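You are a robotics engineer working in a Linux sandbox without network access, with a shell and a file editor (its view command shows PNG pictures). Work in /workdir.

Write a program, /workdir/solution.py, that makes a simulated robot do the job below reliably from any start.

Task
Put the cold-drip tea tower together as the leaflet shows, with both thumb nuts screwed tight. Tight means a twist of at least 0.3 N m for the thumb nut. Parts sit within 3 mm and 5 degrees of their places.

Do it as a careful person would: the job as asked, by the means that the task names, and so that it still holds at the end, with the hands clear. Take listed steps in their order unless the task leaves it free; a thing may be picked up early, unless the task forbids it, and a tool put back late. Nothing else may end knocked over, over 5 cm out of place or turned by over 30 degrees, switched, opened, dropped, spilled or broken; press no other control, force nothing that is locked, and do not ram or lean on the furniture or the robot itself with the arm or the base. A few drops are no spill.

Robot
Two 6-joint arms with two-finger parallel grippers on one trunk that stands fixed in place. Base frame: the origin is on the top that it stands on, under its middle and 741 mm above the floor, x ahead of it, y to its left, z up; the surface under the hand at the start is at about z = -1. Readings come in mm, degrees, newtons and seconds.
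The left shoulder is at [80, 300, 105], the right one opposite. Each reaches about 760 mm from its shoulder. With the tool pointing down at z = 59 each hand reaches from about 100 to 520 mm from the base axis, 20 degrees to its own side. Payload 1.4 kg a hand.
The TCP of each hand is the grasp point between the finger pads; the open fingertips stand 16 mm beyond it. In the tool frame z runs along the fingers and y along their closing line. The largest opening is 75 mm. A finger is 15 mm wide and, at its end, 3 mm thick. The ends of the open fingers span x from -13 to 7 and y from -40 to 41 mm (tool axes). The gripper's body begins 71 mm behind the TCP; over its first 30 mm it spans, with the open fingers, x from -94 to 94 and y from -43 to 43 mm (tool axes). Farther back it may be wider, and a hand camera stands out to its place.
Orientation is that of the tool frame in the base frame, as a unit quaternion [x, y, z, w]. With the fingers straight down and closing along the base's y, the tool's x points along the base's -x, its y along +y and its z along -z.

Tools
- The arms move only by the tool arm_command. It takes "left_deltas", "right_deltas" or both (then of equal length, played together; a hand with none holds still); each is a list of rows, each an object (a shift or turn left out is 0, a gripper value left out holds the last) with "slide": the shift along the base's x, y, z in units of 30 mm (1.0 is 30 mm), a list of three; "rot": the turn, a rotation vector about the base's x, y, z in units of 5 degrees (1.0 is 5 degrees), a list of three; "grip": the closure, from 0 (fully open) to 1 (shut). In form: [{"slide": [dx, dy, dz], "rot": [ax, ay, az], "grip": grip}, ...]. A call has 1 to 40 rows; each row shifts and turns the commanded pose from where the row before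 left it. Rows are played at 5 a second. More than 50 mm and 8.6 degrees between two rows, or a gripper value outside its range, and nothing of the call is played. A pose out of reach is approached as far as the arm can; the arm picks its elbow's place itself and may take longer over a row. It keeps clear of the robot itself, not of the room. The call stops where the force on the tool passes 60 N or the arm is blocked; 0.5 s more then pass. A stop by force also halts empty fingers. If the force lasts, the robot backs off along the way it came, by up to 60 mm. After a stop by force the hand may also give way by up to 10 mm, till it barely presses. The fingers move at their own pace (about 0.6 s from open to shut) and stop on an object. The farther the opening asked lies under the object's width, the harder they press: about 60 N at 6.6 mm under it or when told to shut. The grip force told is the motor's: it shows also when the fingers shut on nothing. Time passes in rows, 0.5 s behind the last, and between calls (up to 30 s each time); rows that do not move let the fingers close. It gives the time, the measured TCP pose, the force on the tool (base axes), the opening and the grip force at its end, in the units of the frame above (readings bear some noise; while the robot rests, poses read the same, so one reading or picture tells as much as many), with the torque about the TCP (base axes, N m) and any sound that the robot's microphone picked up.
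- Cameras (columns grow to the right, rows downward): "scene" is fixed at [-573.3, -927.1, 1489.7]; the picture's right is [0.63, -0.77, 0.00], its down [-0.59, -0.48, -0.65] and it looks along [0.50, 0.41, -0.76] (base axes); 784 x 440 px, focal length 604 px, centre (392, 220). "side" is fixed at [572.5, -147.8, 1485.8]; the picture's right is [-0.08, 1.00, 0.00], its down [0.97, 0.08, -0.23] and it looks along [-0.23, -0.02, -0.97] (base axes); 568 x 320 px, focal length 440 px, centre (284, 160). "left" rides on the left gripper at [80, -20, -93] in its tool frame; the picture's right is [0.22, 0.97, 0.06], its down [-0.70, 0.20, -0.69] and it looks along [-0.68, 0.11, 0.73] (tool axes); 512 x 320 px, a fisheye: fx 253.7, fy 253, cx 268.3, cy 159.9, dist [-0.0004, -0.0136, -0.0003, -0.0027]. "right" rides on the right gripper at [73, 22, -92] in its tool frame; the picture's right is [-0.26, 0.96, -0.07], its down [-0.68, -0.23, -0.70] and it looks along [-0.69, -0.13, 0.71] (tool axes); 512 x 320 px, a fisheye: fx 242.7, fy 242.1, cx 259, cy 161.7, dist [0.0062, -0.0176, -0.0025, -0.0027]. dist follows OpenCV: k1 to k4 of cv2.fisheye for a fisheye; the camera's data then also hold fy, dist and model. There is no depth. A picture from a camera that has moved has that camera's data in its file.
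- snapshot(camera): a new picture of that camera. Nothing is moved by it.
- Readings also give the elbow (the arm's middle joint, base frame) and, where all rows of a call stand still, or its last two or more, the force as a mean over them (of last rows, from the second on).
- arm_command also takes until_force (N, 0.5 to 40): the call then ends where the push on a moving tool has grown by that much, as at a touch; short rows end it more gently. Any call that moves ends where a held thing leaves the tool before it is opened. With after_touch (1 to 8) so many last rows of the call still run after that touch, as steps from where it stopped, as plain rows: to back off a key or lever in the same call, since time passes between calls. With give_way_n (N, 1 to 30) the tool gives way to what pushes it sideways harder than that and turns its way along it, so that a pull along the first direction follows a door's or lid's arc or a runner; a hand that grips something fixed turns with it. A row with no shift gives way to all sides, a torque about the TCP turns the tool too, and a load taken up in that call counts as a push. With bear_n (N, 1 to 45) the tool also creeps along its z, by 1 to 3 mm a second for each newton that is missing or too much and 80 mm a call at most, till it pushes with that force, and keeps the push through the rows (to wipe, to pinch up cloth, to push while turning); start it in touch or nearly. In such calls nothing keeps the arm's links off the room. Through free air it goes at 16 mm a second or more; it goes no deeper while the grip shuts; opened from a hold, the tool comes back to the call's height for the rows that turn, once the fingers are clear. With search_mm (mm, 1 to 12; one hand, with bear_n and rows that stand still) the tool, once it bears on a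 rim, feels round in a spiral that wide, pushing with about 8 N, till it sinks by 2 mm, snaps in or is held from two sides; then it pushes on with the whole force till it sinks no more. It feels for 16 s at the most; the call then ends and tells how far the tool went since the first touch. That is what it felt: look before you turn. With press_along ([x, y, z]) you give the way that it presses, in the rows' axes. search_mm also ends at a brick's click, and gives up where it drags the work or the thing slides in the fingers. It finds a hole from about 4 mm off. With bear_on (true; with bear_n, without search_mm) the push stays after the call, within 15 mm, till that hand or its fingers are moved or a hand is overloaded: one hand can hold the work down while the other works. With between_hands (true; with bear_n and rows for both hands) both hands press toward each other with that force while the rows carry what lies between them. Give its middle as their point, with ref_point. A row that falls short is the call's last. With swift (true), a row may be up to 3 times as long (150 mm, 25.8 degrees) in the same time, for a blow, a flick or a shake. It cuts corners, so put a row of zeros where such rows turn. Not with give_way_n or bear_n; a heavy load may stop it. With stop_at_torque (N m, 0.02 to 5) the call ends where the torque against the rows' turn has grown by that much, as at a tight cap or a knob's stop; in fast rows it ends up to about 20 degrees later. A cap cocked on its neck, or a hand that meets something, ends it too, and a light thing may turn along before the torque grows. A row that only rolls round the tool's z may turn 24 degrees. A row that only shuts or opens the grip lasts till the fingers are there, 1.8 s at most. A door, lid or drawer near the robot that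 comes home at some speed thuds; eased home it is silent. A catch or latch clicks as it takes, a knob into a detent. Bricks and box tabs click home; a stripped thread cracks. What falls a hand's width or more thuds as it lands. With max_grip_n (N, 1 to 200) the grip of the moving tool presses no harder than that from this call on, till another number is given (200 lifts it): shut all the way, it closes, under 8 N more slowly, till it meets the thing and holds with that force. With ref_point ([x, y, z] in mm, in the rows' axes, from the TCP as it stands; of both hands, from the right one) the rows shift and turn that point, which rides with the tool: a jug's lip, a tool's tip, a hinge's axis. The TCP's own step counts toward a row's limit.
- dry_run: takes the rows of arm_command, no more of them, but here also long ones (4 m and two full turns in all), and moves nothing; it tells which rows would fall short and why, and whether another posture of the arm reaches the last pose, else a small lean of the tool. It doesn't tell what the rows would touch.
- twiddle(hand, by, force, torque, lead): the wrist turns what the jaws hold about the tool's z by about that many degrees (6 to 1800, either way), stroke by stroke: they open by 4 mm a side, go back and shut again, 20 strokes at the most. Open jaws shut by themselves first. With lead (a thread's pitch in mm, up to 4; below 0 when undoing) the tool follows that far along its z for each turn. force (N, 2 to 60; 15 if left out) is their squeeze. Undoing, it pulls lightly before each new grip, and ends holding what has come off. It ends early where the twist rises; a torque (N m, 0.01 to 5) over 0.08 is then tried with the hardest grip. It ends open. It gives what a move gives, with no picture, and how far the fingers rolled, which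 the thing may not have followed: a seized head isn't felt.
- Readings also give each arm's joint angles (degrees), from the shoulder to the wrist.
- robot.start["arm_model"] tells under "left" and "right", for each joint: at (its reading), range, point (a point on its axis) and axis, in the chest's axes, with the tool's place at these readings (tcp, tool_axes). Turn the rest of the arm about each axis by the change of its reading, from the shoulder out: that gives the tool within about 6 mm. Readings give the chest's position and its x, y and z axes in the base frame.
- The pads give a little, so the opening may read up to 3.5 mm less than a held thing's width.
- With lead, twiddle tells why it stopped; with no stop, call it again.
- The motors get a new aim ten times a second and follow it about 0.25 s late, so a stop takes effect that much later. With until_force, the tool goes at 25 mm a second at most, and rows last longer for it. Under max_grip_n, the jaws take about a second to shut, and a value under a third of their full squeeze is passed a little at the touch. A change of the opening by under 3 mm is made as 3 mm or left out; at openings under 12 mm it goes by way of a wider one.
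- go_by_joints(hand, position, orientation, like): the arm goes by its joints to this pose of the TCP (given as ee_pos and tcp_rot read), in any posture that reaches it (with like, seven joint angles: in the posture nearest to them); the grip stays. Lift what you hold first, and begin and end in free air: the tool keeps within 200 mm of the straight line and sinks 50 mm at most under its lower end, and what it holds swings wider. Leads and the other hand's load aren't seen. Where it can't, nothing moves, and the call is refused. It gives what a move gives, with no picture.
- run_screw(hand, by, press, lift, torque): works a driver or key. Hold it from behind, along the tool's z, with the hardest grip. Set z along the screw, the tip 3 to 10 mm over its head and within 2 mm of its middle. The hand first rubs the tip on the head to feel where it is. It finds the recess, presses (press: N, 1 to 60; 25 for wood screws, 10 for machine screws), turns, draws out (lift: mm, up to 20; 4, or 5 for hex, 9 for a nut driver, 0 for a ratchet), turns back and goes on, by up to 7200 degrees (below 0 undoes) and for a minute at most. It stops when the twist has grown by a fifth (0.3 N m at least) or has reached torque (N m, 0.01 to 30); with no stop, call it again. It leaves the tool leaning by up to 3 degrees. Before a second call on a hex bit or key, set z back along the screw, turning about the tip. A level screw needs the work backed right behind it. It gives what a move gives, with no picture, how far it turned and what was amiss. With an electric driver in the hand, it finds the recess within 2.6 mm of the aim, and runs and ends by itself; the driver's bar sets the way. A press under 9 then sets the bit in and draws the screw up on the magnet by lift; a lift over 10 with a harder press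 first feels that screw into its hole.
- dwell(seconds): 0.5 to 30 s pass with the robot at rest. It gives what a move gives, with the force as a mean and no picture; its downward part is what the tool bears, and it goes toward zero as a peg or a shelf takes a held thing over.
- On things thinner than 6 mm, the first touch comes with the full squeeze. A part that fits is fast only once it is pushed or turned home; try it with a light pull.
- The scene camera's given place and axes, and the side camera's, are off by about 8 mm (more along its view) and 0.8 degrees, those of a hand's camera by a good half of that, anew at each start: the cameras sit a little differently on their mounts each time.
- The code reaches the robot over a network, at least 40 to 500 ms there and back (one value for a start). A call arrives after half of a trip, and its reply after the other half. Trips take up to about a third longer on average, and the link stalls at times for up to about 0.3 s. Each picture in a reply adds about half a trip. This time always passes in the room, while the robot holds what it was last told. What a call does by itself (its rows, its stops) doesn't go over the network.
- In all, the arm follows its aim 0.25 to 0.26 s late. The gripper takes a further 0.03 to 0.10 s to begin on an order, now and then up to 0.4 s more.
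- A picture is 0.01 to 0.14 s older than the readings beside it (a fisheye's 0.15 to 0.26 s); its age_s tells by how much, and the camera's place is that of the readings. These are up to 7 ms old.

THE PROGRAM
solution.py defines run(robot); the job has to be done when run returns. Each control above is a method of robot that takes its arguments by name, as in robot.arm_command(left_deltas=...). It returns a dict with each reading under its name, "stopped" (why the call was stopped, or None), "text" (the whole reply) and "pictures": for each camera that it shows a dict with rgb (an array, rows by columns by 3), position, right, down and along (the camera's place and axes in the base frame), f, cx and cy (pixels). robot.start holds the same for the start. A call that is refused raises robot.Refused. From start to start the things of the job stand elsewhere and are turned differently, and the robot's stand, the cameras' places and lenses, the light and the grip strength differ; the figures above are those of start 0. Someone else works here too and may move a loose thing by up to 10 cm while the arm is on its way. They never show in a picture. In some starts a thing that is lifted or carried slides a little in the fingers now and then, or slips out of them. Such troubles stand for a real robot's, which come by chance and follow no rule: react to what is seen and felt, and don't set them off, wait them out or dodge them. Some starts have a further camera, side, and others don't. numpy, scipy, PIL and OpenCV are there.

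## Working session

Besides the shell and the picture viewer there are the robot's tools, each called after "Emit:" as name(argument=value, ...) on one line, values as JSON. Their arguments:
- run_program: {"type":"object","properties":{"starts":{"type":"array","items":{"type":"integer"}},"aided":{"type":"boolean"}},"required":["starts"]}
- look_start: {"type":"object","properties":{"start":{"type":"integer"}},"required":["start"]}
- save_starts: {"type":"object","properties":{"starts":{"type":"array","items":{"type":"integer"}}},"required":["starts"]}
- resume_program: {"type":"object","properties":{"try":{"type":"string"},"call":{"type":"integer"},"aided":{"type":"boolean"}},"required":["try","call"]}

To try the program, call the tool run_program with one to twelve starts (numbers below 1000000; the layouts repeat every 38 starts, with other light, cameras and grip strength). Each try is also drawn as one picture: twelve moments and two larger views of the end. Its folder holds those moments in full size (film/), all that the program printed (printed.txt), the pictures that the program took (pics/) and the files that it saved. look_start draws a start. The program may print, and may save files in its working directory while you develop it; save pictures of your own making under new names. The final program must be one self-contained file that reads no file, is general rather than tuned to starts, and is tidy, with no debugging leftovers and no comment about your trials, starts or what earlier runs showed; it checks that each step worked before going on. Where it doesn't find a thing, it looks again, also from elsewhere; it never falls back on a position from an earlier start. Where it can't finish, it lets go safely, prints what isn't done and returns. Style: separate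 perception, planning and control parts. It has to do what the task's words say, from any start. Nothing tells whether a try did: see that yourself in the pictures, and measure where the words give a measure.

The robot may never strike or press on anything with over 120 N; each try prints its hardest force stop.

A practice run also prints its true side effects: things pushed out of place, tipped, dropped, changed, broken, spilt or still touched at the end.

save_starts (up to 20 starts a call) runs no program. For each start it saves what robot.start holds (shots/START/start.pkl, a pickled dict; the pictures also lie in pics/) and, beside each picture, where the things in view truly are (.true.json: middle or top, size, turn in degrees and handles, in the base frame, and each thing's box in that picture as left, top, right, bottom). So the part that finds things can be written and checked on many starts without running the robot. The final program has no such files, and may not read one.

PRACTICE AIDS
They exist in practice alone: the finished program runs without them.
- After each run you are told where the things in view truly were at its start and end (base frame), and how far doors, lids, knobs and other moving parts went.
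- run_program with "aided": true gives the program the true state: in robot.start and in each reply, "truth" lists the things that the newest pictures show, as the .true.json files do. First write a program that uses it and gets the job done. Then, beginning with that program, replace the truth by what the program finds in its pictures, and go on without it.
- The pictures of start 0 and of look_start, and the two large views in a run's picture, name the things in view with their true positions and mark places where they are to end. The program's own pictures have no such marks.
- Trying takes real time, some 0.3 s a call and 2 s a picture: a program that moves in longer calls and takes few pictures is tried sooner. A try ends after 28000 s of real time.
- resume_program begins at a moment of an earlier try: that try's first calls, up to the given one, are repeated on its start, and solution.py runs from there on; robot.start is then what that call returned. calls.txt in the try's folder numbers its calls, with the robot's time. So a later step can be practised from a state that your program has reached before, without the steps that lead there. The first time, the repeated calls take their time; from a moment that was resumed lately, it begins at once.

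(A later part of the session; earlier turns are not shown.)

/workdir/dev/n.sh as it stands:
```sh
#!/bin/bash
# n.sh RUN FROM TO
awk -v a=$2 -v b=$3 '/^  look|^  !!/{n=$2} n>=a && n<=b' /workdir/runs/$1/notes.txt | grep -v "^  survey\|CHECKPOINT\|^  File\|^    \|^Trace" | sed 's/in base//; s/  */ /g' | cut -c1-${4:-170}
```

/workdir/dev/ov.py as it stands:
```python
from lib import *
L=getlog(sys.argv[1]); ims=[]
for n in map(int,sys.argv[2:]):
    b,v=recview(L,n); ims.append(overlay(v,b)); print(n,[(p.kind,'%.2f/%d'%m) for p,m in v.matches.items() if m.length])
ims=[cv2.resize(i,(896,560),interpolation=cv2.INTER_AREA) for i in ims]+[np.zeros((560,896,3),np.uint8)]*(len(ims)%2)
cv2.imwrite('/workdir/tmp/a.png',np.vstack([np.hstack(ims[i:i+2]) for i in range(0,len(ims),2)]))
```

Emit:
run_program(starts=[5,7,9,11,12,13,14,15,17,18,20,21], aided=true)

```text
start 5: the program ran to its end; ended at 1666 s after 961 calls; force stops 0; side effects: none; picture: runs/027_start5/film.png
truly, at the start (base frame, mm): marble tower base middle [227.0, -131.0, 109.0], turned -113.0 degrees; glass carafe middle [383.0, -330.0, 37.0], turned -98.0 degrees; walnut shelf middle [292.0, 119.0, 0.0], turned -69.0 degrees; walnut shelf middle [468.0, 9.0, 0.0], turned -45.0 degrees; short glass beaker middle [284.0, -343.0, 26.0], turned -145.0 degrees; tall glass beaker middle [461.0, -198.0, 40.0], turned 113.0 degrees; leaf press middle [209.0, -534.0, 26.0], turned 67.0 degrees; walnut lid middle [126.0, -450.0, 9.0], turned 140.0 degrees; brass sleeve middle [396.0, 281.0, 44.0], turned -2.0 degrees; brass sleeve middle [427.0, 268.0, 44.0], turned -133.0 degrees; thumb nut middle [426.0, 190.0, 6.0], turned -71.0 degrees; thumb nut middle [396.0, -149.0, 6.0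], turned -54.0 degrees; peg board middle [409.0, 278.0, 8.0], turned -104.0 degrees; leaflet middle [564.0, -507.0, 138.0], turned -96.0 degrees; tea leaf carton middle [652.0, 260.0, 57.0], turned -93.0 degrees
truly, at the end (base frame, mm): marble tower base middle [228.0, -125.0, 109.0], turned -120.0 degrees; glass carafe middle [229.0, -125.0, 52.0], turned -169.0 degrees; walnut shelf middle [229.0, -125.0, 114.0], turned -120.0 degrees; walnut shelf middle [228.0, -126.0, 204.0], turned -120.0 degrees; short glass beaker middle [229.0, -126.0, 136.0], turned -134.0 degrees; tall glass beaker middle [229.0, -125.0, 240.0], turned -170.0 degrees; leaf press middle [230.0, -125.0, 155.0], turned -158.0 degrees; walnut lid middle [230.0, -125.0, 294.0], turned -48.0 degrees; brass sleeve middle [193.0, -188.0, 159.0], turned -67.0 degrees; brass sleeve middle [264.0, -63.0, 159.0], turned 166.0 degrees; thumb nut middle [192.0, -188.0, 221.0], turned 140.0 degrees; thumb nut middle [264.0, -63.0, 221.0], turned -102.0 degrees
carafe: the carafe does not go in
upper shelf: the shelf is not where it was
first thumb nut: the fingers did not close properly on the nut
The tower is complete.

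start 7: the program ran to its end; ended at 1772 s after 807 calls; force stops 0; side effects: none; picture: runs/027_start7/film.png
truly, at the start (base frame, mm): marble tower base middle [287.0, -106.0, 104.0], turned 22.0 degrees; glass carafe middle [383.0, -620.0, 33.0], turned -73.0 degrees; walnut shelf middle [155.0, 104.0, -4.0], turned -106.0 degrees; walnut shelf middle [338.0, 87.0, -4.0], turned -82.0 degrees; short glass beaker middle [469.0, -222.0, 22.0], turned 125.0 degrees; tall glass beaker middle [231.0, -321.0, 35.0], turned -9.0 degrees; leaf press middle [371.0, -370.0, 22.0], turned -53.0 degrees; walnut lid middle [459.0, -495.0, 5.0], turned -115.0 degrees; brass sleeve middle [215.0, 291.0, 39.0], turned 163.0 degrees; brass sleeve middle [298.0, 270.0, 39.0], turned -128.0 degrees; thumb nut middle [479.0, -142.0, 2.0], turned -169.0 degrees; thumb nut middle [531.0, -167.0, 2.0], turned 32.0 degrees; peg board middle [256.0, 283.0, 4.0], turned -104.0 degrees; tea leaf carton middle [627.0, 276.0, 58.0], turned -95.0 degrees; leaflet middle [626.0, -419.0, 125.0], turned -86.0 degrees; ribbon carton middle [640.0, 657.0, 43.0], turned -89.0 degrees
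truly, at the end (base frame, mm): marble tower base middle [290.0, -105.0, 104.0], turned 16.0 degrees; glass carafe middle [289.0, -105.0, 48.0], turned 77.0 degrees; walnut shelf middle [290.0, -105.0, 199.0], turned -164.0 degrees; walnut shelf middle [289.0, -105.0, 109.0], turned -164.0 degrees; short glass beaker middle [290.0, -104.0, 131.0], turned -144.0 degrees; tall glass beaker middle [290.0, -104.0, 234.0], turned 82.0 degrees; leaf press middle [291.0, -104.0, 150.0], turned 15.0 degrees; walnut lid middle [290.0, -105.0, 287.0], turned -77.0 degrees; brass sleeve middle [359.0, -85.0, 154.0], turned 118.0 degrees; brass sleeve middle [221.0, -124.0, 154.0], turned 90.0 degrees; thumb nut middle [221.0, -124.0, 215.0], turned 145.0 degrees; thumb nut middle [359.0, -85.0, 215.0], turned 99.0 degrees
lower shelf: the shelf cannot be put in place as it is held
lower shelf: the shelf cannot be put in place as it is held
lower shelf: the shelf cannot be put in place as it is held
lower shelf: the shelf cannot be put in place as it is held
The tower is complete.

start 9: the program ran to its end; ended at 1486 s after 675 calls; force stops 0; side effects: none; picture: runs/027_start9/film.png
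truly, at the start (base frame, mm): marble tower base middle [268.0, 66.0, 115.0], turned -112.0 degrees; glass carafe middle [374.0, -240.0, 42.0], turned -147.0 degrees; walnut shelf middle [204.0, 362.0, 5.0], turned -78.0 degrees; walnut shelf middle [364.0, 451.0, 5.0], turned -66.0 degrees; short glass beaker middle [464.0, 107.0, 31.0], turned 132.0 degrees; tall glass beaker middle [431.0, -96.0, 45.0], turned -75.0 degrees; leaf press middle [472.0, 244.0, 31.0], turned -150.0 degrees; walnut lid middle [161.0, -142.0, 14.0], turned 44.0 degrees; brass sleeve middle [238.0, 596.0, 49.0], turned -69.0 degrees; brass sleeve middle [312.0, 561.0, 49.0], turned 71.0 degrees; thumb nut middle [386.0, 256.0, 11.0], turned 158.0 degrees; thumb nut middle [509.0, 432.0, 11.0], turned -170.0 degrees; leaflet middle [627.0, -239.0, 133.0], turned -94.0 degrees; peg board middle [288.0, 579.0, 13.0], turned -92.0 degrees; tea leaf carton middle [691.0, 561.0, 66.0], turned -93.0 degrees; kitchen printer middle [242.0, -698.0, 60.0], turned -94.0 degrees
truly, at the end (base frame, mm): marble tower base middle [262.0, 68.0, 115.0], turned -123.0 degrees; glass carafe middle [262.0, 69.0, 58.0], turned 152.0 degrees; walnut shelf middle [263.0, 68.0, 211.0], turned -122.0 degrees; walnut shelf middle [263.0, 67.0, 120.0], turned -122.0 degrees; short glass beaker middle [263.0, 67.0, 142.0], turned 166.0 degrees; tall glass beaker middle [262.0, 68.0, 247.0], turned -22.0 degrees; leaf press middle [265.0, 67.0, 161.0], turned 163.0 degrees; walnut lid middle [262.0, 68.0, 301.0], turned -11.0 degrees; brass sleeve middle [301.0, 130.0, 165.0], turned 156.0 degrees; brass sleeve middle [224.0, 6.0, 165.0], turned -48.0 degrees; thumb nut middle [223.0, 6.0, 228.0], turned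 104.0 degrees; thumb nut middle [301.0, 129.0, 228.0], turned 155.0 degrees; kitchen printer middle [242.0, -698.0, 60.0], turned -94.0 degrees; peg board middle [288.0, 579.0, 13.0], turned -92.0 degrees
upper shelf: the shelf is not where it was
The tower is complete.

start 11: the program ran to its end; ended at 1389 s after 702 calls; force stops 0; side effects: none; picture: runs/027_start11/film.png
truly, at the start (base frame, mm): marble tower base middle [316.0, 198.0, 109.0], turned -96.0 degrees; glass carafe middle [387.0, -60.0, 39.0], turned -125.0 degrees; walnut shelf middle [315.0, 403.0, 4.0], turned 0.0 degrees; walnut shelf middle [433.0, 592.0, 4.0], turned -54.0 degrees; short glass beaker middle [177.0, 78.0, 29.0], turned 54.0 degrees; tall glass beaker middle [419.0, 160.0, 42.0], turned 86.0 degrees; leaf press middle [294.0, -234.0, 29.0], turned 98.0 degrees; walnut lid middle [315.0, 43.0, 13.0], turned -152.0 degrees; brass sleeve middle [234.0, 568.0, 46.0], turned -79.0 degrees; brass sleeve middle [267.0, 569.0, 46.0], turned 77.0 degrees; thumb nut middle [472.0, 109.0, 9.0], turned -97.0 degrees; thumb nut middle [465.0, 362.0, 9.0], turned -46.0 degrees; leaflet middle [609.0, -187.0, 141.0], turned -98.0 degrees; peg board middle [246.0, 569.0, 11.0], turned -116.0 degrees; tea leaf carton middle [674.0, 533.0, 63.0], turned -88.0 degrees
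truly, at the end (base frame, mm): marble tower base middle [310.0, 198.0, 109.0], turned -106.0 degrees; glass carafe middle [309.0, 198.0, 54.0], turned -97.0 degrees; walnut shelf middle [310.0, 197.0, 113.0], turned -105.0 degrees; walnut shelf middle [310.0, 197.0, 201.0], turned -106.0 degrees; short glass beaker middle [310.0, 197.0, 135.0], turned 69.0 degrees; tall glass beaker middle [310.0, 197.0, 235.0], turned 154.0 degrees; leaf press middle [310.0, 196.0, 153.0], turned 151.0 degrees; walnut lid middle [310.0, 197.0, 287.0], turned 162.0 degrees; brass sleeve middle [291.0, 131.0, 157.0], turned -158.0 degrees; brass sleeve middle [328.0, 265.0, 157.0], turned -29.0 degrees; thumb nut middle [329.0, 265.0, 217.0], turned 171.0 degrees; thumb nut middle [291.0, 130.0, 217.0], turned 168.0 degrees; kitchen printer middle [203.0, -715.0, 59.0], turned -97.0 degrees; peg board middle [246.0, 569.0, 11.0], turned -116.0 degrees
upper shelf: the shelf is not where it was
The tower is complete.

start 12: the program ran to its end; ended at 1287 s after 665 calls; force stops 0; side effects: none; picture: runs/027_start12/film.png
truly, at the start (base frame, mm): marble tower base middle [325.0, 87.0, 106.0], turned -128.0 degrees; glass carafe middle [549.0, -15.0, 35.0], turned -109.0 degrees; walnut shelf middle [280.0, 361.0, -2.0], turned -125.0 degrees; walnut shelf middle [636.0, 197.0, -2.0], turned 58.0 degrees; short glass beaker middle [468.0, -246.0, 24.0], turned -92.0 degrees; tall glass beaker middle [297.0, -252.0, 37.0], turned -169.0 degrees; leaf press middle [376.0, -129.0, 24.0], turned -36.0 degrees; walnut lid middle [196.0, -133.0, 7.0], turned -119.0 degrees; brass sleeve middle [234.0, 529.0, 41.0], turned 168.0 degrees; brass sleeve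 middle [270.0, 537.0, 41.0], turned -153.0 degrees; thumb nut middle [515.0, 505.0, 4.0], turned -136.0 degrees; thumb nut middle [463.0, 245.0, 4.0], turned -30.0 degrees; leaflet middle [637.0, -288.0, 125.0], turned -93.0 degrees; peg board middle [247.0, 539.0, 6.0], turned -72.0 degrees; tea leaf carton middle [659.0, 522.0, 55.0], turned -91.0 degrees
truly, at the end (base frame, mm): marble tower base middle [325.0, 89.0, 106.0], turned -129.0 degrees; glass carafe middle [325.0, 90.0, 50.0], turned -72.0 degrees; walnut shelf middle [325.0, 88.0, 111.0], turned 52.0 degrees; walnut shelf middle [325.0, 89.0, 201.0], turned 52.0 degrees; short glass beaker middle [326.0, 88.0, 133.0], turned -26.0 degrees; tall glass beaker middle [325.0, 88.0, 236.0], turned -171.0 degrees; leaf press middle [326.0, 88.0, 152.0], turned -59.0 degrees; walnut lid middle [324.0, 89.0, 289.0], turned -74.0 degrees; brass sleeve middle [280.0, 33.0, 156.0], turned 60.0 degrees; brass sleeve middle [369.0, 145.0, 156.0], turned 98.0 degrees; thumb nut middle [369.0, 145.0, 217.0], turned -29.0 degrees; thumb nut middle [280.0, 33.0, 217.0], turned 65.0 degrees
The tower is complete.

start 13: the program ran to its end; ended at 1320 s after 632 calls; force stops 0; side effects: none; picture: runs/027_start13/film.png
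truly, at the start (base frame, mm): marble tower base middle [258.0, 41.0, 121.0], turned 172.0 degrees; glass carafe middle [508.0, -138.0, 44.0], turned 125.0 degrees; walnut shelf middle [296.0, 190.0, 5.0], turned -174.0 degrees; walnut shelf middle [529.0, 247.0, 5.0], turned -92.0 degrees; short glass beaker middle [260.0, -296.0, 33.0], turned 6.0 degrees; tall glass beaker middle [350.0, -205.0, 47.0], turned -111.0 degrees; leaf press middle [201.0, -208.0, 33.0], turned -9.0 degrees; walnut lid middle [432.0, -321.0, 15.0], turned -170.0 degrees; brass sleeve middle [268.0, 377.0, 51.0], turned -48.0 degrees; brass sleeve middle [322.0, 385.0, 51.0], turned -154.0 degrees; thumb nut middle [480.0, 77.0, 11.0], turned -113.0 degrees; thumb nut middle [520.0, -2.0, 11.0], turned 65.0 degrees; peg board middle [296.0, 376.0, 13.0], turned -113.0 degrees; leaflet middle [639.0, -441.0, 126.0], turned -82.0 degrees; tea leaf carton middle [678.0, 366.0, 60.0], turned -84.0 degrees
truly, at the end (base frame, mm): marble tower base middle [258.0, 42.0, 121.0], turned 171.0 degrees; glass carafe middle [257.0, 42.0, 60.0], turned -146.0 degrees; walnut shelf middle [258.0, 42.0, 126.0], turned 171.0 degrees; walnut shelf middle [258.0, 42.0, 222.0], turned 171.0 degrees; short glass beaker middle [258.0, 43.0, 149.0], turned 19.0 degrees; tall glass beaker middle [258.0, 42.0, 260.0], turned -98.0 degrees; leaf press middle [258.0, 42.0, 170.0], turned -18.0 degrees; walnut lid middle [259.0, 42.0, 316.0], turned -118.0 degrees; brass sleeve middle [334.0, 30.0, 174.0], turned -161.0 degrees; brass sleeve middle [183.0, 54.0, 174.0], turned 87.0 degrees; thumb nut middle [334.0, 30.0, 240.0], turned -106.0 degrees; thumb nut middle [183.0, 54.0, 240.0], turned 101.0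 degrees
The tower is complete.

start 14: the program ran to its end; ended at 415 s after 136 calls; force stops 0; side effects: none; picture: runs/027_start14/film.png
truly, at the start (base frame, mm): marble tower base middle [357.0, 173.0, 111.0], turned -157.0 degrees; glass carafe middle [290.0, -92.0, 37.0], turned 144.0 degrees; walnut shelf middle [203.0, 479.0, 0.0], turned -15.0 degrees; walnut shelf middle [407.0, 492.0, 0.0], turned -102.0 degrees; short glass beaker middle [210.0, 306.0, 26.0], turned -145.0 degrees; tall glass beaker middle [360.0, 47.0, 40.0], turned -7.0 degrees; leaf press middle [37.0, 96.0, 26.0], turned 101.0 degrees; walnut lid middle [368.0, -199.0, 9.0], turned -9.0 degrees; brass sleeve middle [111.0, 631.0, 44.0], turned 84.0 degrees; brass sleeve middle [169.0, 658.0, 44.0], turned -160.0 degrees; thumb nut middle [353.0, 299.0, 5.0], turned 79.0 degrees; thumb nut middle [334.0, 340.0, 5.0], turned -88.0 degrees; leaflet middle [621.0, -104.0, 135.0], turned -88.0 degrees; kitchen printer middle [328.0, -628.0, 55.0], turned -86.0 degrees; tea leaf carton middle [591.0, 691.0, 58.0], turned -87.0 degrees
truly, at the end (base frame, mm): marble tower base middle [357.0, 173.0, 111.0], turned -157.0 degrees; glass carafe middle [357.0, 174.0, 53.0], turned 138.0 degrees; walnut shelf middle [203.0, 479.0, 0.0], turned -15.0 degrees; walnut shelf middle [406.0, 493.0, 0.0], turned -101.0 degrees; short glass beaker middle [210.0, 306.0, 26.0], turned -145.0 degrees; tall glass beaker middle [360.0, 47.0, 40.0], turned -7.0 degrees; leaf press middle [37.0, 96.0, 26.0], turned 101.0 degrees; walnut lid middle [368.0, -199.0, 9.0], turned -9.0 degrees; brass sleeve middle [111.0, 631.0, 44.0], turned 84.0 degrees; brass sleeve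 middle [169.0, 658.0, 44.0], turned -160.0 degrees; thumb nut middle [353.0, 299.0, 5.0], turned 79.0 degrees; thumb nut middle [334.0, 340.0, 5.0], turned -88.0 degrees; kitchen printer middle [328.0, -628.0, 55.0], turned -86.0 degrees
carafe: the carafe is not where it was
lower shelf: the shelf is not where it was
Giving up: the shelf is nowhere to be seen
Not done: lower shelf, short beaker, leaf press, first sleeve, second sleeve, upper shelf, first thumb nut, second thumb nut, tall beaker, lid

start 15: the program ran to its end; ended at 1610 s after 794 calls; force stops 0; side effects: none; picture: runs/027_start15/film.png
truly, at the start (base frame, mm): marble tower base middle [268.0, 3.0, 110.0], turned 147.0 degrees; glass carafe middle [461.0, -65.0, 35.0], turned -83.0 degrees; walnut shelf middle [230.0, 258.0, -3.0], turned -80.0 degrees; walnut shelf middle [363.0, 243.0, -3.0], turned -96.0 degrees; short glass beaker middle [360.0, -283.0, 24.0], turned 4.0 degrees; tall glass beaker middle [373.0, -367.0, 38.0], turned -133.0 degrees; leaf press middle [311.0, -223.0, 24.0], turned -56.0 degrees; walnut lid middle [209.0, -365.0, 6.0], turned -151.0 degrees; brass sleeve middle [251.0, 391.0, 42.0], turned -84.0 degrees; brass sleeve middle [326.0, 397.0, 42.0], turned 148.0 degrees; thumb nut middle [493.0, 23.0, 2.0], turned 117.0 degrees; thumb nut middle [431.0, 159.0, 2.0], turned 162.0 degrees; leaflet middle [535.0, -393.0, 122.0], turned -97.0 degrees; peg board middle [296.0, 398.0, 5.0], turned -70.0 degrees; tea leaf carton middle [646.0, 405.0, 60.0], turned -94.0 degrees
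truly, at the end (base frame, mm): marble tower base middle [280.0, 25.0, 110.0], turned 159.0 degrees; glass carafe middle [279.0, 25.0, 51.0], turned 156.0 degrees; walnut shelf middle [280.0, 25.0, 209.0], turned 159.0 degrees; walnut shelf middle [280.0, 25.0, 115.0], turned 159.0 degrees; short glass beaker middle [280.0, 26.0, 138.0], turned -164.0 degrees; tall glass beaker middle [280.0, 25.0, 246.0], turned -65.0 degrees; leaf press middle [279.0, 26.0, 158.0], turned 90.0 degrees; walnut lid middle [280.0, 25.0, 302.0], turned -22.0 degrees; brass sleeve middle [210.0, 52.0, 162.0], turned 151.0 degrees; brass sleeve middle [350.0, -2.0, 162.0], turned 53.0 degrees; thumb nut middle [210.0, 51.0, 234.0], turned 126.0 degrees; thumb nut middle [350.0, -2.0, 234.0], turned 126.0 degrees
carafe: the carafe is not where it was
carafe: the carafe cannot be brought within reach
lower shelf: the shelf is not where it was
short beaker: the press is not where it was
short beaker: the short beaker is not where it was
leaf press: the press is not where it was
first sleeve: the sleeve sticks above its seat
upper shelf: the shelf is not where it was
first thumb nut: the nut is not where it was
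second thumb nut: the nut is not where it was
tall beaker: the tall beaker is not where it was
lid: the lid is not where it was
The tower is complete.

start 17: the program ran to its end; ended at 2236 s after 1145 calls; force stops 0; side effects: none; picture: runs/027_start17/film.png
truly, at the start (base frame, mm): marble tower base middle [219.0, -154.0, 114.0], turned -83.0 degrees; glass carafe middle [462.0, -534.0, 38.0], turned -89.0 degrees; walnut shelf middle [161.0, 32.0, -1.0], turned 152.0 degrees; walnut shelf middle [517.0, -69.0, -1.0], turned 154.0 degrees; short glass beaker middle [439.0, -214.0, 26.0], turned -88.0 degrees; tall glass beaker middle [395.0, -387.0, 41.0], turned -161.0 degrees; leaf press middle [168.0, -434.0, 26.0], turned 175.0 degrees; walnut lid middle [343.0, -211.0, 8.0], turned -86.0 degrees; brass sleeve middle [220.0, 211.0, 45.0], turned 176.0 degrees; brass sleeve middle [250.0, 196.0, 45.0], turned 59.0 degrees; thumb nut middle [580.0, 106.0, 4.0], turned -67.0 degrees; thumb nut middle [436.0, 28.0, 4.0], turned -29.0 degrees; peg board middle [234.0, 214.0, 7.0], turned -87.0 degrees; tea leaf carton middle [619.0, 313.0, 54.0], turned -84.0 degrees; leaflet middle [669.0, -488.0, 121.0], turned -86.0 degrees; ribbon carton middle [577.0, 691.0, 48.0], turned -84.0 degrees
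truly, at the end (base frame, mm): marble tower base middle [218.0, -156.0, 114.0], turned -82.0 degrees; glass carafe middle [218.0, -156.0, 55.0], turned 37.0 degrees; walnut shelf middle [218.0, -156.0, 215.0], turned 98.0 degrees; walnut shelf middle [218.0, -156.0, 119.0], turned 98.0 degrees; short glass beaker middle [219.0, -156.0, 143.0], turned 51.0 degrees; tall glass beaker middle [395.0, -386.0, 41.0], turned -161.0 degrees; leaf press middle [219.0, -155.0, 163.0], turned -134.0 degrees; walnut lid middle [343.0, -211.0, 8.0], turned -86.0 degrees; brass sleeve middle [207.0, -81.0, 167.0], turned 60.0 degrees; brass sleeve middle [229.0, -232.0, 167.0], turned -30.0 degrees; thumb nut middle [580.0, 106.0, 4.0], turned -67.0 degrees; thumb nut middle [395.0, -79.0, 4.0], turned -136.0 degrees
carafe: the carafe is not where it was
carafe: the right arm was stopped on its way: stopped in row 36 (right hand): the held thing left the tool; the commanded pose is now the measured one
lower shelf: the shelf is not where it was
short beaker: the short beaker is not where it was
leaf press: the press is not where it was
leaf press: the press is not where it was
second sleeve: the sleeve is not where it was
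upper shelf: the shelf is not where it was
first thumb nut: the nut is not where it was
first thumb nut: the nut does not go in
first thumb nut: the nut does not go in
first thumb nut: the nut does not go in
first thumb nut: the nut does not go in
first thumb nut: the nut does not go in
first thumb nut: the nut does not go in
Giving up: the nut does not go in
Not done: first thumb nut, second thumb nut, tall beaker, lid

start 18: the program ran to its end; ended at 1694 s after 739 calls; force stops 0; side effects: drip nut0 is still touched; picture: runs/027_start18/film.png
truly, at the start (base frame, mm): marble tower base middle [218.0, 132.0, 104.0], turned 148.0 degrees; glass carafe middle [288.0, -113.0, 34.0], turned 128.0 degrees; walnut shelf middle [238.0, 347.0, -2.0], turned -84.0 degrees; walnut shelf middle [411.0, 346.0, -2.0], turned 0.0 degrees; short glass beaker middle [479.0, 114.0, 23.0], turned 9.0 degrees; tall glass beaker middle [416.0, 56.0, 36.0], turned 152.0 degrees; leaf press middle [442.0, -268.0, 23.0], turned -125.0 degrees; walnut lid middle [209.0, -277.0, 7.0], turned -173.0 degrees; brass sleeve middle [355.0, 512.0, 40.0], turned -22.0 degrees; brass sleeve middle [418.0, 479.0, 40.0], turned 55.0 degrees; thumb nut middle [322.0, 566.0, 3.0], turned -166.0 degrees; thumb nut middle [434.0, 197.0, 3.0], turned 109.0 degrees; peg board middle [398.0, 504.0, 6.0], turned -112.0 degrees; leaflet middle [666.0, -194.0, 119.0], turned -93.0 degrees; tea leaf carton middle [582.0, 604.0, 53.0], turned -77.0 degrees; kitchen printer middle [393.0, -736.0, 54.0], turned -83.0 degrees
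truly, at the end (base frame, mm): marble tower base middle [219.0, 128.0, 104.0], turned 146.0 degrees; glass carafe middle [218.0, 127.0, 49.0], turned 123.0 degrees; walnut shelf middle [220.0, 127.0, 196.0], turned 146.0 degrees; walnut shelf middle [220.0, 128.0, 108.0], turned -34.0 degrees; short glass beaker middle [220.0, 128.0, 130.0], turned 35.0 degrees; tall glass beaker middle [416.0, 56.0, 36.0], turned 152.0 degrees; leaf press middle [221.0, 129.0, 149.0], turned 32.0 degrees; walnut lid middle [209.0, -277.0, 7.0], turned -173.0 degrees; brass sleeve middle [278.0, 89.0, 152.0], turned -93.0 degrees; brass sleeve middle [162.0, 166.0, 152.0], turned -20.0 degrees; thumb nut middle [241.0, 529.0, 468.0], turned 168.0 degrees; thumb nut middle [442.0, 209.0, 3.0], turned 121.0 degrees
carafe: the carafe is not where it was
short beaker: the short beaker is not where it was
leaf press: the press is not where it was
leaf press: the leaf press cannot be brought within reach
leaf press: the leaf press cannot be brought within reach
leaf press: the leaf press cannot be brought within reach
leaf press: the leaf press cannot be brought within reach
leaf press: the press cannot be put in place as it is held
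second sleeve: the sleeve cannot be put in place as it is held
first thumb nut: the nut is not where it was
first thumb nut: the nut is not where it was
first thumb nut: the nut does not go in
first thumb nut: the nut sticks above its seat
first thumb nut: the nut sticks above its seat
first thumb nut: the nut sticks above its seat
first thumb nut: the nut sticks above its seat
Giving up: the nut sticks above its seat
While clearing the hands: the nut sticks above its seat
Not done: first thumb nut, second thumb nut, tall beaker, lid

start 20: the program ran to its end; ended at 764 s after 233 calls; force stops 0; side effects: drip leaf is still touched; picture: runs/027_start20/film.png
truly, at the start (base frame, mm): marble tower base middle [229.0, 216.0, 114.0], turned 180.0 degrees; glass carafe middle [366.0, -117.0, 40.0], turned -137.0 degrees; walnut shelf middle [99.0, 490.0, 1.0], turned 11.0 degrees; walnut shelf middle [336.0, 503.0, 1.0], turned 5.0 degrees; short glass beaker middle [423.0, 227.0, 28.0], turned 106.0 degrees; tall glass beaker middle [349.0, -1.0, 42.0], turned 126.0 degrees; leaf press middle [283.0, -103.0, 28.0], turned -84.0 degrees; walnut lid middle [187.0, -40.0, 11.0], turned -138.0 degrees; brass sleeve middle [210.0, 621.0, 46.0], turned 17.0 degrees; brass sleeve middle [247.0, 586.0, 46.0], turned -158.0 degrees; thumb nut middle [464.0, 331.0, 7.0], turned -176.0 degrees; thumb nut middle [539.0, 320.0, 7.0], turned -159.0 degrees; leaflet middle [617.0, -115.0, 138.0], turned -88.0 degrees; kitchen printer middle [315.0, -644.0, 56.0], turned -87.0 degrees; peg board middle [229.0, 608.0, 9.0], turned -103.0 degrees; tea leaf carton middle [582.0, 668.0, 64.0], turned -83.0 degrees
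truly, at the end (base frame, mm): marble tower base middle [229.0, 216.0, 114.0], turned 180.0 degrees; glass carafe middle [229.0, 215.0, 56.0], turned -76.0 degrees; walnut shelf middle [99.0, 490.0, 1.0], turned 11.0 degrees; walnut shelf middle [229.0, 216.0, 119.0], turned 0.0 degrees; short glass beaker middle [275.0, -518.0, 400.0], turned 3.0 degrees; tall glass beaker middle [444.0, 6.0, 24.0], turned 91.0 degrees; leaf press middle [283.0, -103.0, 28.0], turned -84.0 degrees; walnut lid middle [187.0, -40.0, 11.0], turned -138.0 degrees; brass sleeve middle [210.0, 621.0, 46.0], turned 17.0 degrees; brass sleeve middle [247.0, 586.0, 46.0], turned -158.0 degrees; thumb nut middle [464.0, 331.0, 7.0], turned -176.0 degrees; thumb nut middle [539.0, 320.0, 7.0], turned -159.0 degrees; kitchen printer middle [315.0, -644.0, 56.0], turned -87.0 degrees
carafe: the carafe is not where it was
carafe: the carafe is not where it was
short beaker: the short beaker is not where it was
short beaker: the short beaker cannot be brought within reach
Giving up: the short beaker is nowhere to be seen
Not done: short beaker, leaf press, first sleeve, second sleeve, upper shelf, first thumb nut, second thumb nut, tall beaker, lid

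start 21: the program ran to its end; ended at 1734 s after 971 calls; force stops 0; side effects: none; picture: runs/027_start21/film.png
truly, at the start (base frame, mm): marble tower base middle [260.0, 47.0, 118.0], turned -131.0 degrees; glass carafe middle [288.0, -193.0, 41.0], turned 12.0 degrees; walnut shelf middle [206.0, 301.0, 2.0], turned 119.0 degrees; walnut shelf middle [376.0, 357.0, 2.0], turned -91.0 degrees; short glass beaker middle [276.0, -325.0, 30.0], turned 170.0 degrees; tall glass beaker middle [499.0, 44.0, 44.0], turned 127.0 degrees; leaf press middle [473.0, -129.0, 30.0], turned -30.0 degrees; walnut lid middle [400.0, -220.0, 12.0], turned 1.0 degrees; brass sleeve middle [187.0, 473.0, 48.0], turned -89.0 degrees; brass sleeve middle [243.0, 479.0, 48.0], turned -63.0 degrees; thumb nut middle [574.0, 316.0, 7.0], turned -166.0 degrees; thumb nut middle [456.0, 197.0, 7.0], turned -7.0 degrees; leaflet middle [658.0, -206.0, 136.0], turned -82.0 degrees; tea leaf carton middle [536.0, 542.0, 63.0], turned -56.0 degrees; peg board middle [214.0, 488.0, 10.0], turned -82.0 degrees
truly, at the end (base frame, mm): marble tower base middle [260.0, 47.0, 118.0], turned -132.0 degrees; glass carafe middle [259.0, 46.0, 58.0], turned 139.0 degrees; walnut shelf middle [260.0, 47.0, 220.0], turned 48.0 degrees; walnut shelf middle [259.0, 48.0, 123.0], turned -132.0 degrees; short glass beaker middle [259.0, 47.0, 147.0], turned 32.0 degrees; tall glass beaker middle [499.0, 44.0, 44.0], turned 127.0 degrees; leaf press middle [258.0, 48.0, 168.0], turned 152.0 degrees; walnut lid middle [400.0, -220.0, 12.0], turned 1.0 degrees; brass sleeve middle [311.0, 104.0, 172.0], turned -177.0 degrees; brass sleeve middle [209.0, -11.0, 172.0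], turned 137.0 degrees; thumb nut middle [395.0, 219.0, 9.0], turned 180.0 degrees; thumb nut middle [209.0, -10.0, 247.0], turned -42.0 degrees
carafe: the carafe is not where it was
carafe: the carafe is not where it was
short beaker: the short beaker is not where it was
leaf press: the press is not where it was
second sleeve: the sleeve is not where it was
first thumb nut: the nut is not where it was
second thumb nut: the nut is not where it was
second thumb nut: the nut does not go in
second thumb nut: the nut does not go in
second thumb nut: the nut does not go in
second thumb nut: the nut does not go in
second thumb nut: the nut does not go in
second thumb nut: the nut does not go in
Giving up: the nut does not go in
Not done: second thumb nut, tall beaker, lid
```

```bash
cd /workdir && c(){ sed 's/  */ /g' | cut -c1-${1:-140}; }; for s in 5 9 11; do grep -B4 "shelf is not where" runs/027_start$s/notes.txt | c; done; echo; grep -B4 "close properly" runs/027_start5/notes.txt | c; echo; grep -B40 "carafe does not" runs/027_start5/notes.txt | awk 'NR%3==0' | c; echo; grep -A0 "pick\|as it is held" runs/027_start7/notes.txt | sed -n 2,11p | c
```

```text
 look 311 l t620 gap34.3 [-6.1 5.2 -2.6] | shelf 109%/453 [ 231.0 -173.1 -0.4] lean 0.1 err[ 0.5 -0.7 0.3]
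 look 314 l t624 gap34.3 [-2.8 1.4 0.0] | shelf 100%/879 [ 230.9 -172.9 -0.5] lean 0.1 err[ 0.4 -0.8 0.2]
 look 316 l t626 gap34.3 [-5.1 3.3 -0.1] | shelf 94%/817 [ 231.2 -173.1 -0.5] lean 0.1 err[ 0.6 -0.5 0.2]
 !! 320 arm_command ['stopped in row 9 (left hand): the held thing left the tool; the commanded pose is now the measured one']
PRINT upper shelf: the shelf is not where it was
STEP upper shelf t521 cpu67
pick left tilt 30 cost 2.1 
 look 222 l t527 gap34.6 [ 1.5 -0.4 1.7] | shelf 111%/308 [259.5 172.8 0.5] lean 0.2 err[ 4.1 0.5 -0.2] | base 102% err[ 3.5 0.6 -0.2]
 look 225 l t532 gap34.6 [-1.2 1.2 2.3] | shelf 5%/734 [259.6 172.8 0.6] lean 0.2 err[48.1 46.5 -0.2] | base 103% err[ 3.2 0.6 -0.2]
PRINT upper shelf: the shelf is not where it was
STEP upper shelf t475 cpu69
pick left tilt 25 cost 2.0 
 look 221 l t481 gap30.8 [-5.4 -6.0 -3.2] | shelf 109%/483 [438.5 -86.7 0.2] lean 0.2 err[-0.5 -0.4 -1.7]
 look 224 l t486 gap30.8 [-4.3 -2.6 0.9] | shelf 6%/852 [438.5 -86.7 0.2] lean 0.2 err[-45.5 -71.4 -1.7]
PRINT upper shelf: the shelf is not where it was

 !! 393 arm_command ['left hand out of reach, approached as far as the arm can: row 1 (row 1: the arm would meet the other arm; short by 4.0
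 !! 394 arm_command ['left hand out of reach, approached as far as the arm can: row 1 (row 1: the arm would meet the other arm; short by 4.0
 !! 395 arm_command ['left hand out of reach, approached as far as the arm can: row 1 (row 1: the arm would meet the other arm; short by 3.0
 look 399 l t765 gap40.0 [ 5.4 -2.9 4.5] | base 45% err[-0.7 -0.7 0.3]
PRINT first thumb nut: the fingers did not close properly on the nut

 look 16 l t51 gap75.0 [-0.2 -0.1 -3.2] 
 look 23 r t69 gap75.0 [-1.1 -2.4 0.5] 
 look 29 r t83 gap75.0 [-2.3 -1.1 -6.0] 
 look 36 l t114 gap75.0 [-2.8 2.0 -0.5] 
 look 43 r t131 gap75.0 [ 1.6 -0.4 3.5] 
STEP carafe t139 cpu40
 look 51 r t172 gap58.1 [ 0.5 -1.6 2.2] | carafe 94%/194 [-126.9 -229.3 -0.0] lean 0.0 err[ 2.4 -0.5 -0.0] | base 79% err[ 1.5 -1.5 0.3]
 look 63 r t205 gap39.4 [-2.2 0.2 1.8] | carafe 98%/199 [-1.2 -6.9 60.0] lean 3.9 err[ 9.4 -4.8 2.9] tilt4 | base 103% err[ 1.4 -1.4 0.5]
 look 74 r t218 gap39.4 [-0.1 3.2 -0.7] | carafe 105%/200 [-1.3 0.6 26.4] lean 0.4 err[10.6 -4.1 1.6] tilt8 | base 103% err[ 1.4 -1.3 0.5]
 look 85 r t228 gap39.4 [-1.2 -2.1 -4.2] | carafe 113%/199 [ 0.9 -1.7 27.2] lean 0.3 err[10.1 -4.1 2.4] tilt8 | base 102% err[ 1.4 -1.3 0.5]
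 look 97 r t239 gap39.4 [ 0.6 -3.0 -2.9] | carafe 106%/197 [-0.6 1.4 26.4] lean 0.3 err[ 7.1 -3.2 2.6] tilt9 | base 101% err[ 1.3 -1.3 0.5]
 look 107 r t249 gap39.4 [ 0.5 3.2 -1.1] | carafe 98%/196 [ 1.2 1.0 27.2] lean 0.3 err[ 7.0 -3.7 2.4] tilt9 | base 102% err[ 1.4 -1.4 0.5]
 look 116 r t259 gap39.4 [-0.7 -1.2 5.8] | carafe 98%/192 [ 1.1 -8.8 21.3] lean 1.9 err[ 6.9 -3.3 2.7] tilt7 | base 103% err[ 1.1 -1.2 0.4]

--
pick right tilt 30 cost 2.2 
--
PRINT lower shelf: the shelf cannot be put in place as it is held
--
pick right tilt 30 cost 2.1 
--
PRINT lower shelf: the shelf cannot be put in place as it is held
--
pick right tilt 30 cost 2.5 
```

```bash
cd /workdir && c(){ sed 's/  */ /g' | cut -c1-${1:-140}; }; dev/n.sh 027_start5 51 68 130; cd dev; python ov.py 027_start5 $(grep "^  look" ../runs/027_start5/notes.txt | awk '$2>52{print $2}' | sed -n '2,4p;7p')
```

```text
 look 51 r t172 gap58.1 [ 0.5 -1.6 2.2] | carafe 94%/194 [-126.9 -229.3 -0.0] lean 0.0 err[ 2.4 -0.5 -0.0] | base 79% err[ 1.5 -1.
 look 53 r t175 gap58.1 [ 2.8 -3.2 0.7] | carafe 98%/218 [-127.1 -229.1 -0.0] lean 0.0 err[ 2.1 -0.5 0.1] | base 80% err[ 1.5 -1.4
 look 60 r t185 gap39.6 [-2.6 3.2 -4.4] | carafe 94%/193 [-126.3 -227.7 90.0] lean 0.6 err[ 3.6 -0.5 -0.2] | base 87% err[ 1.4 -1.
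 look 63 r t205 gap39.4 [-2.2 0.2 1.8] | carafe 98%/199 [-1.2 -6.9 60.0] lean 3.9 err[ 9.4 -4.8 2.9] tilt4 | base 103% err[ 1.4 -1
 look 67 r t211 gap39.4 [ 0.1 -2.4 -3.4] | carafe 104%/199 [-0.6 0.1 26.2] lean 0.7 err[10.4 -4.4 1.4] tilt7 | base 104% err[ 1.4 
60 [('base', '0.88/492'), ('shelf', '0.75/218'), ('shelf', '0.80/341'), ('board', '0.83/105'), ('sleeve', '0.67/76'), ('sleeve', '0.73/76'), ('tall beaker', '0.48/337'), ('carafe', '0.95/193'), ('nut', '0.64/106'), ('nut', '0.29/56')]
63 [('base', '1.04/1175'), ('shelf', '1.15/18'), ('shelf', '0.97/304'), ('tall beaker', '0.38/263'), ('short beaker', '0.96/184'), ('press', '1.11/21'), ('carafe', '0.98/199'), ('nut', '0.51/113')]
67 [('base', '1.05/1487'), ('shelf', '1.00/115'), ('shelf', '0.94/302'), ('tall beaker', '0.38/249'), ('short beaker', '0.81/194'), ('press', '1.13/24'), ('carafe', '1.04/199'), ('nut', '0.55/115')]
77 [('base', '1.04/1502'), ('shelf', '0.98/115'), ('shelf', '0.90/299'), ('tall beaker', '0.41/250'), ('short beaker', '0.77/197'), ('press', '1.10/18'), ('carafe', '1.09/201'), ('nut', '0.62/115')]
```

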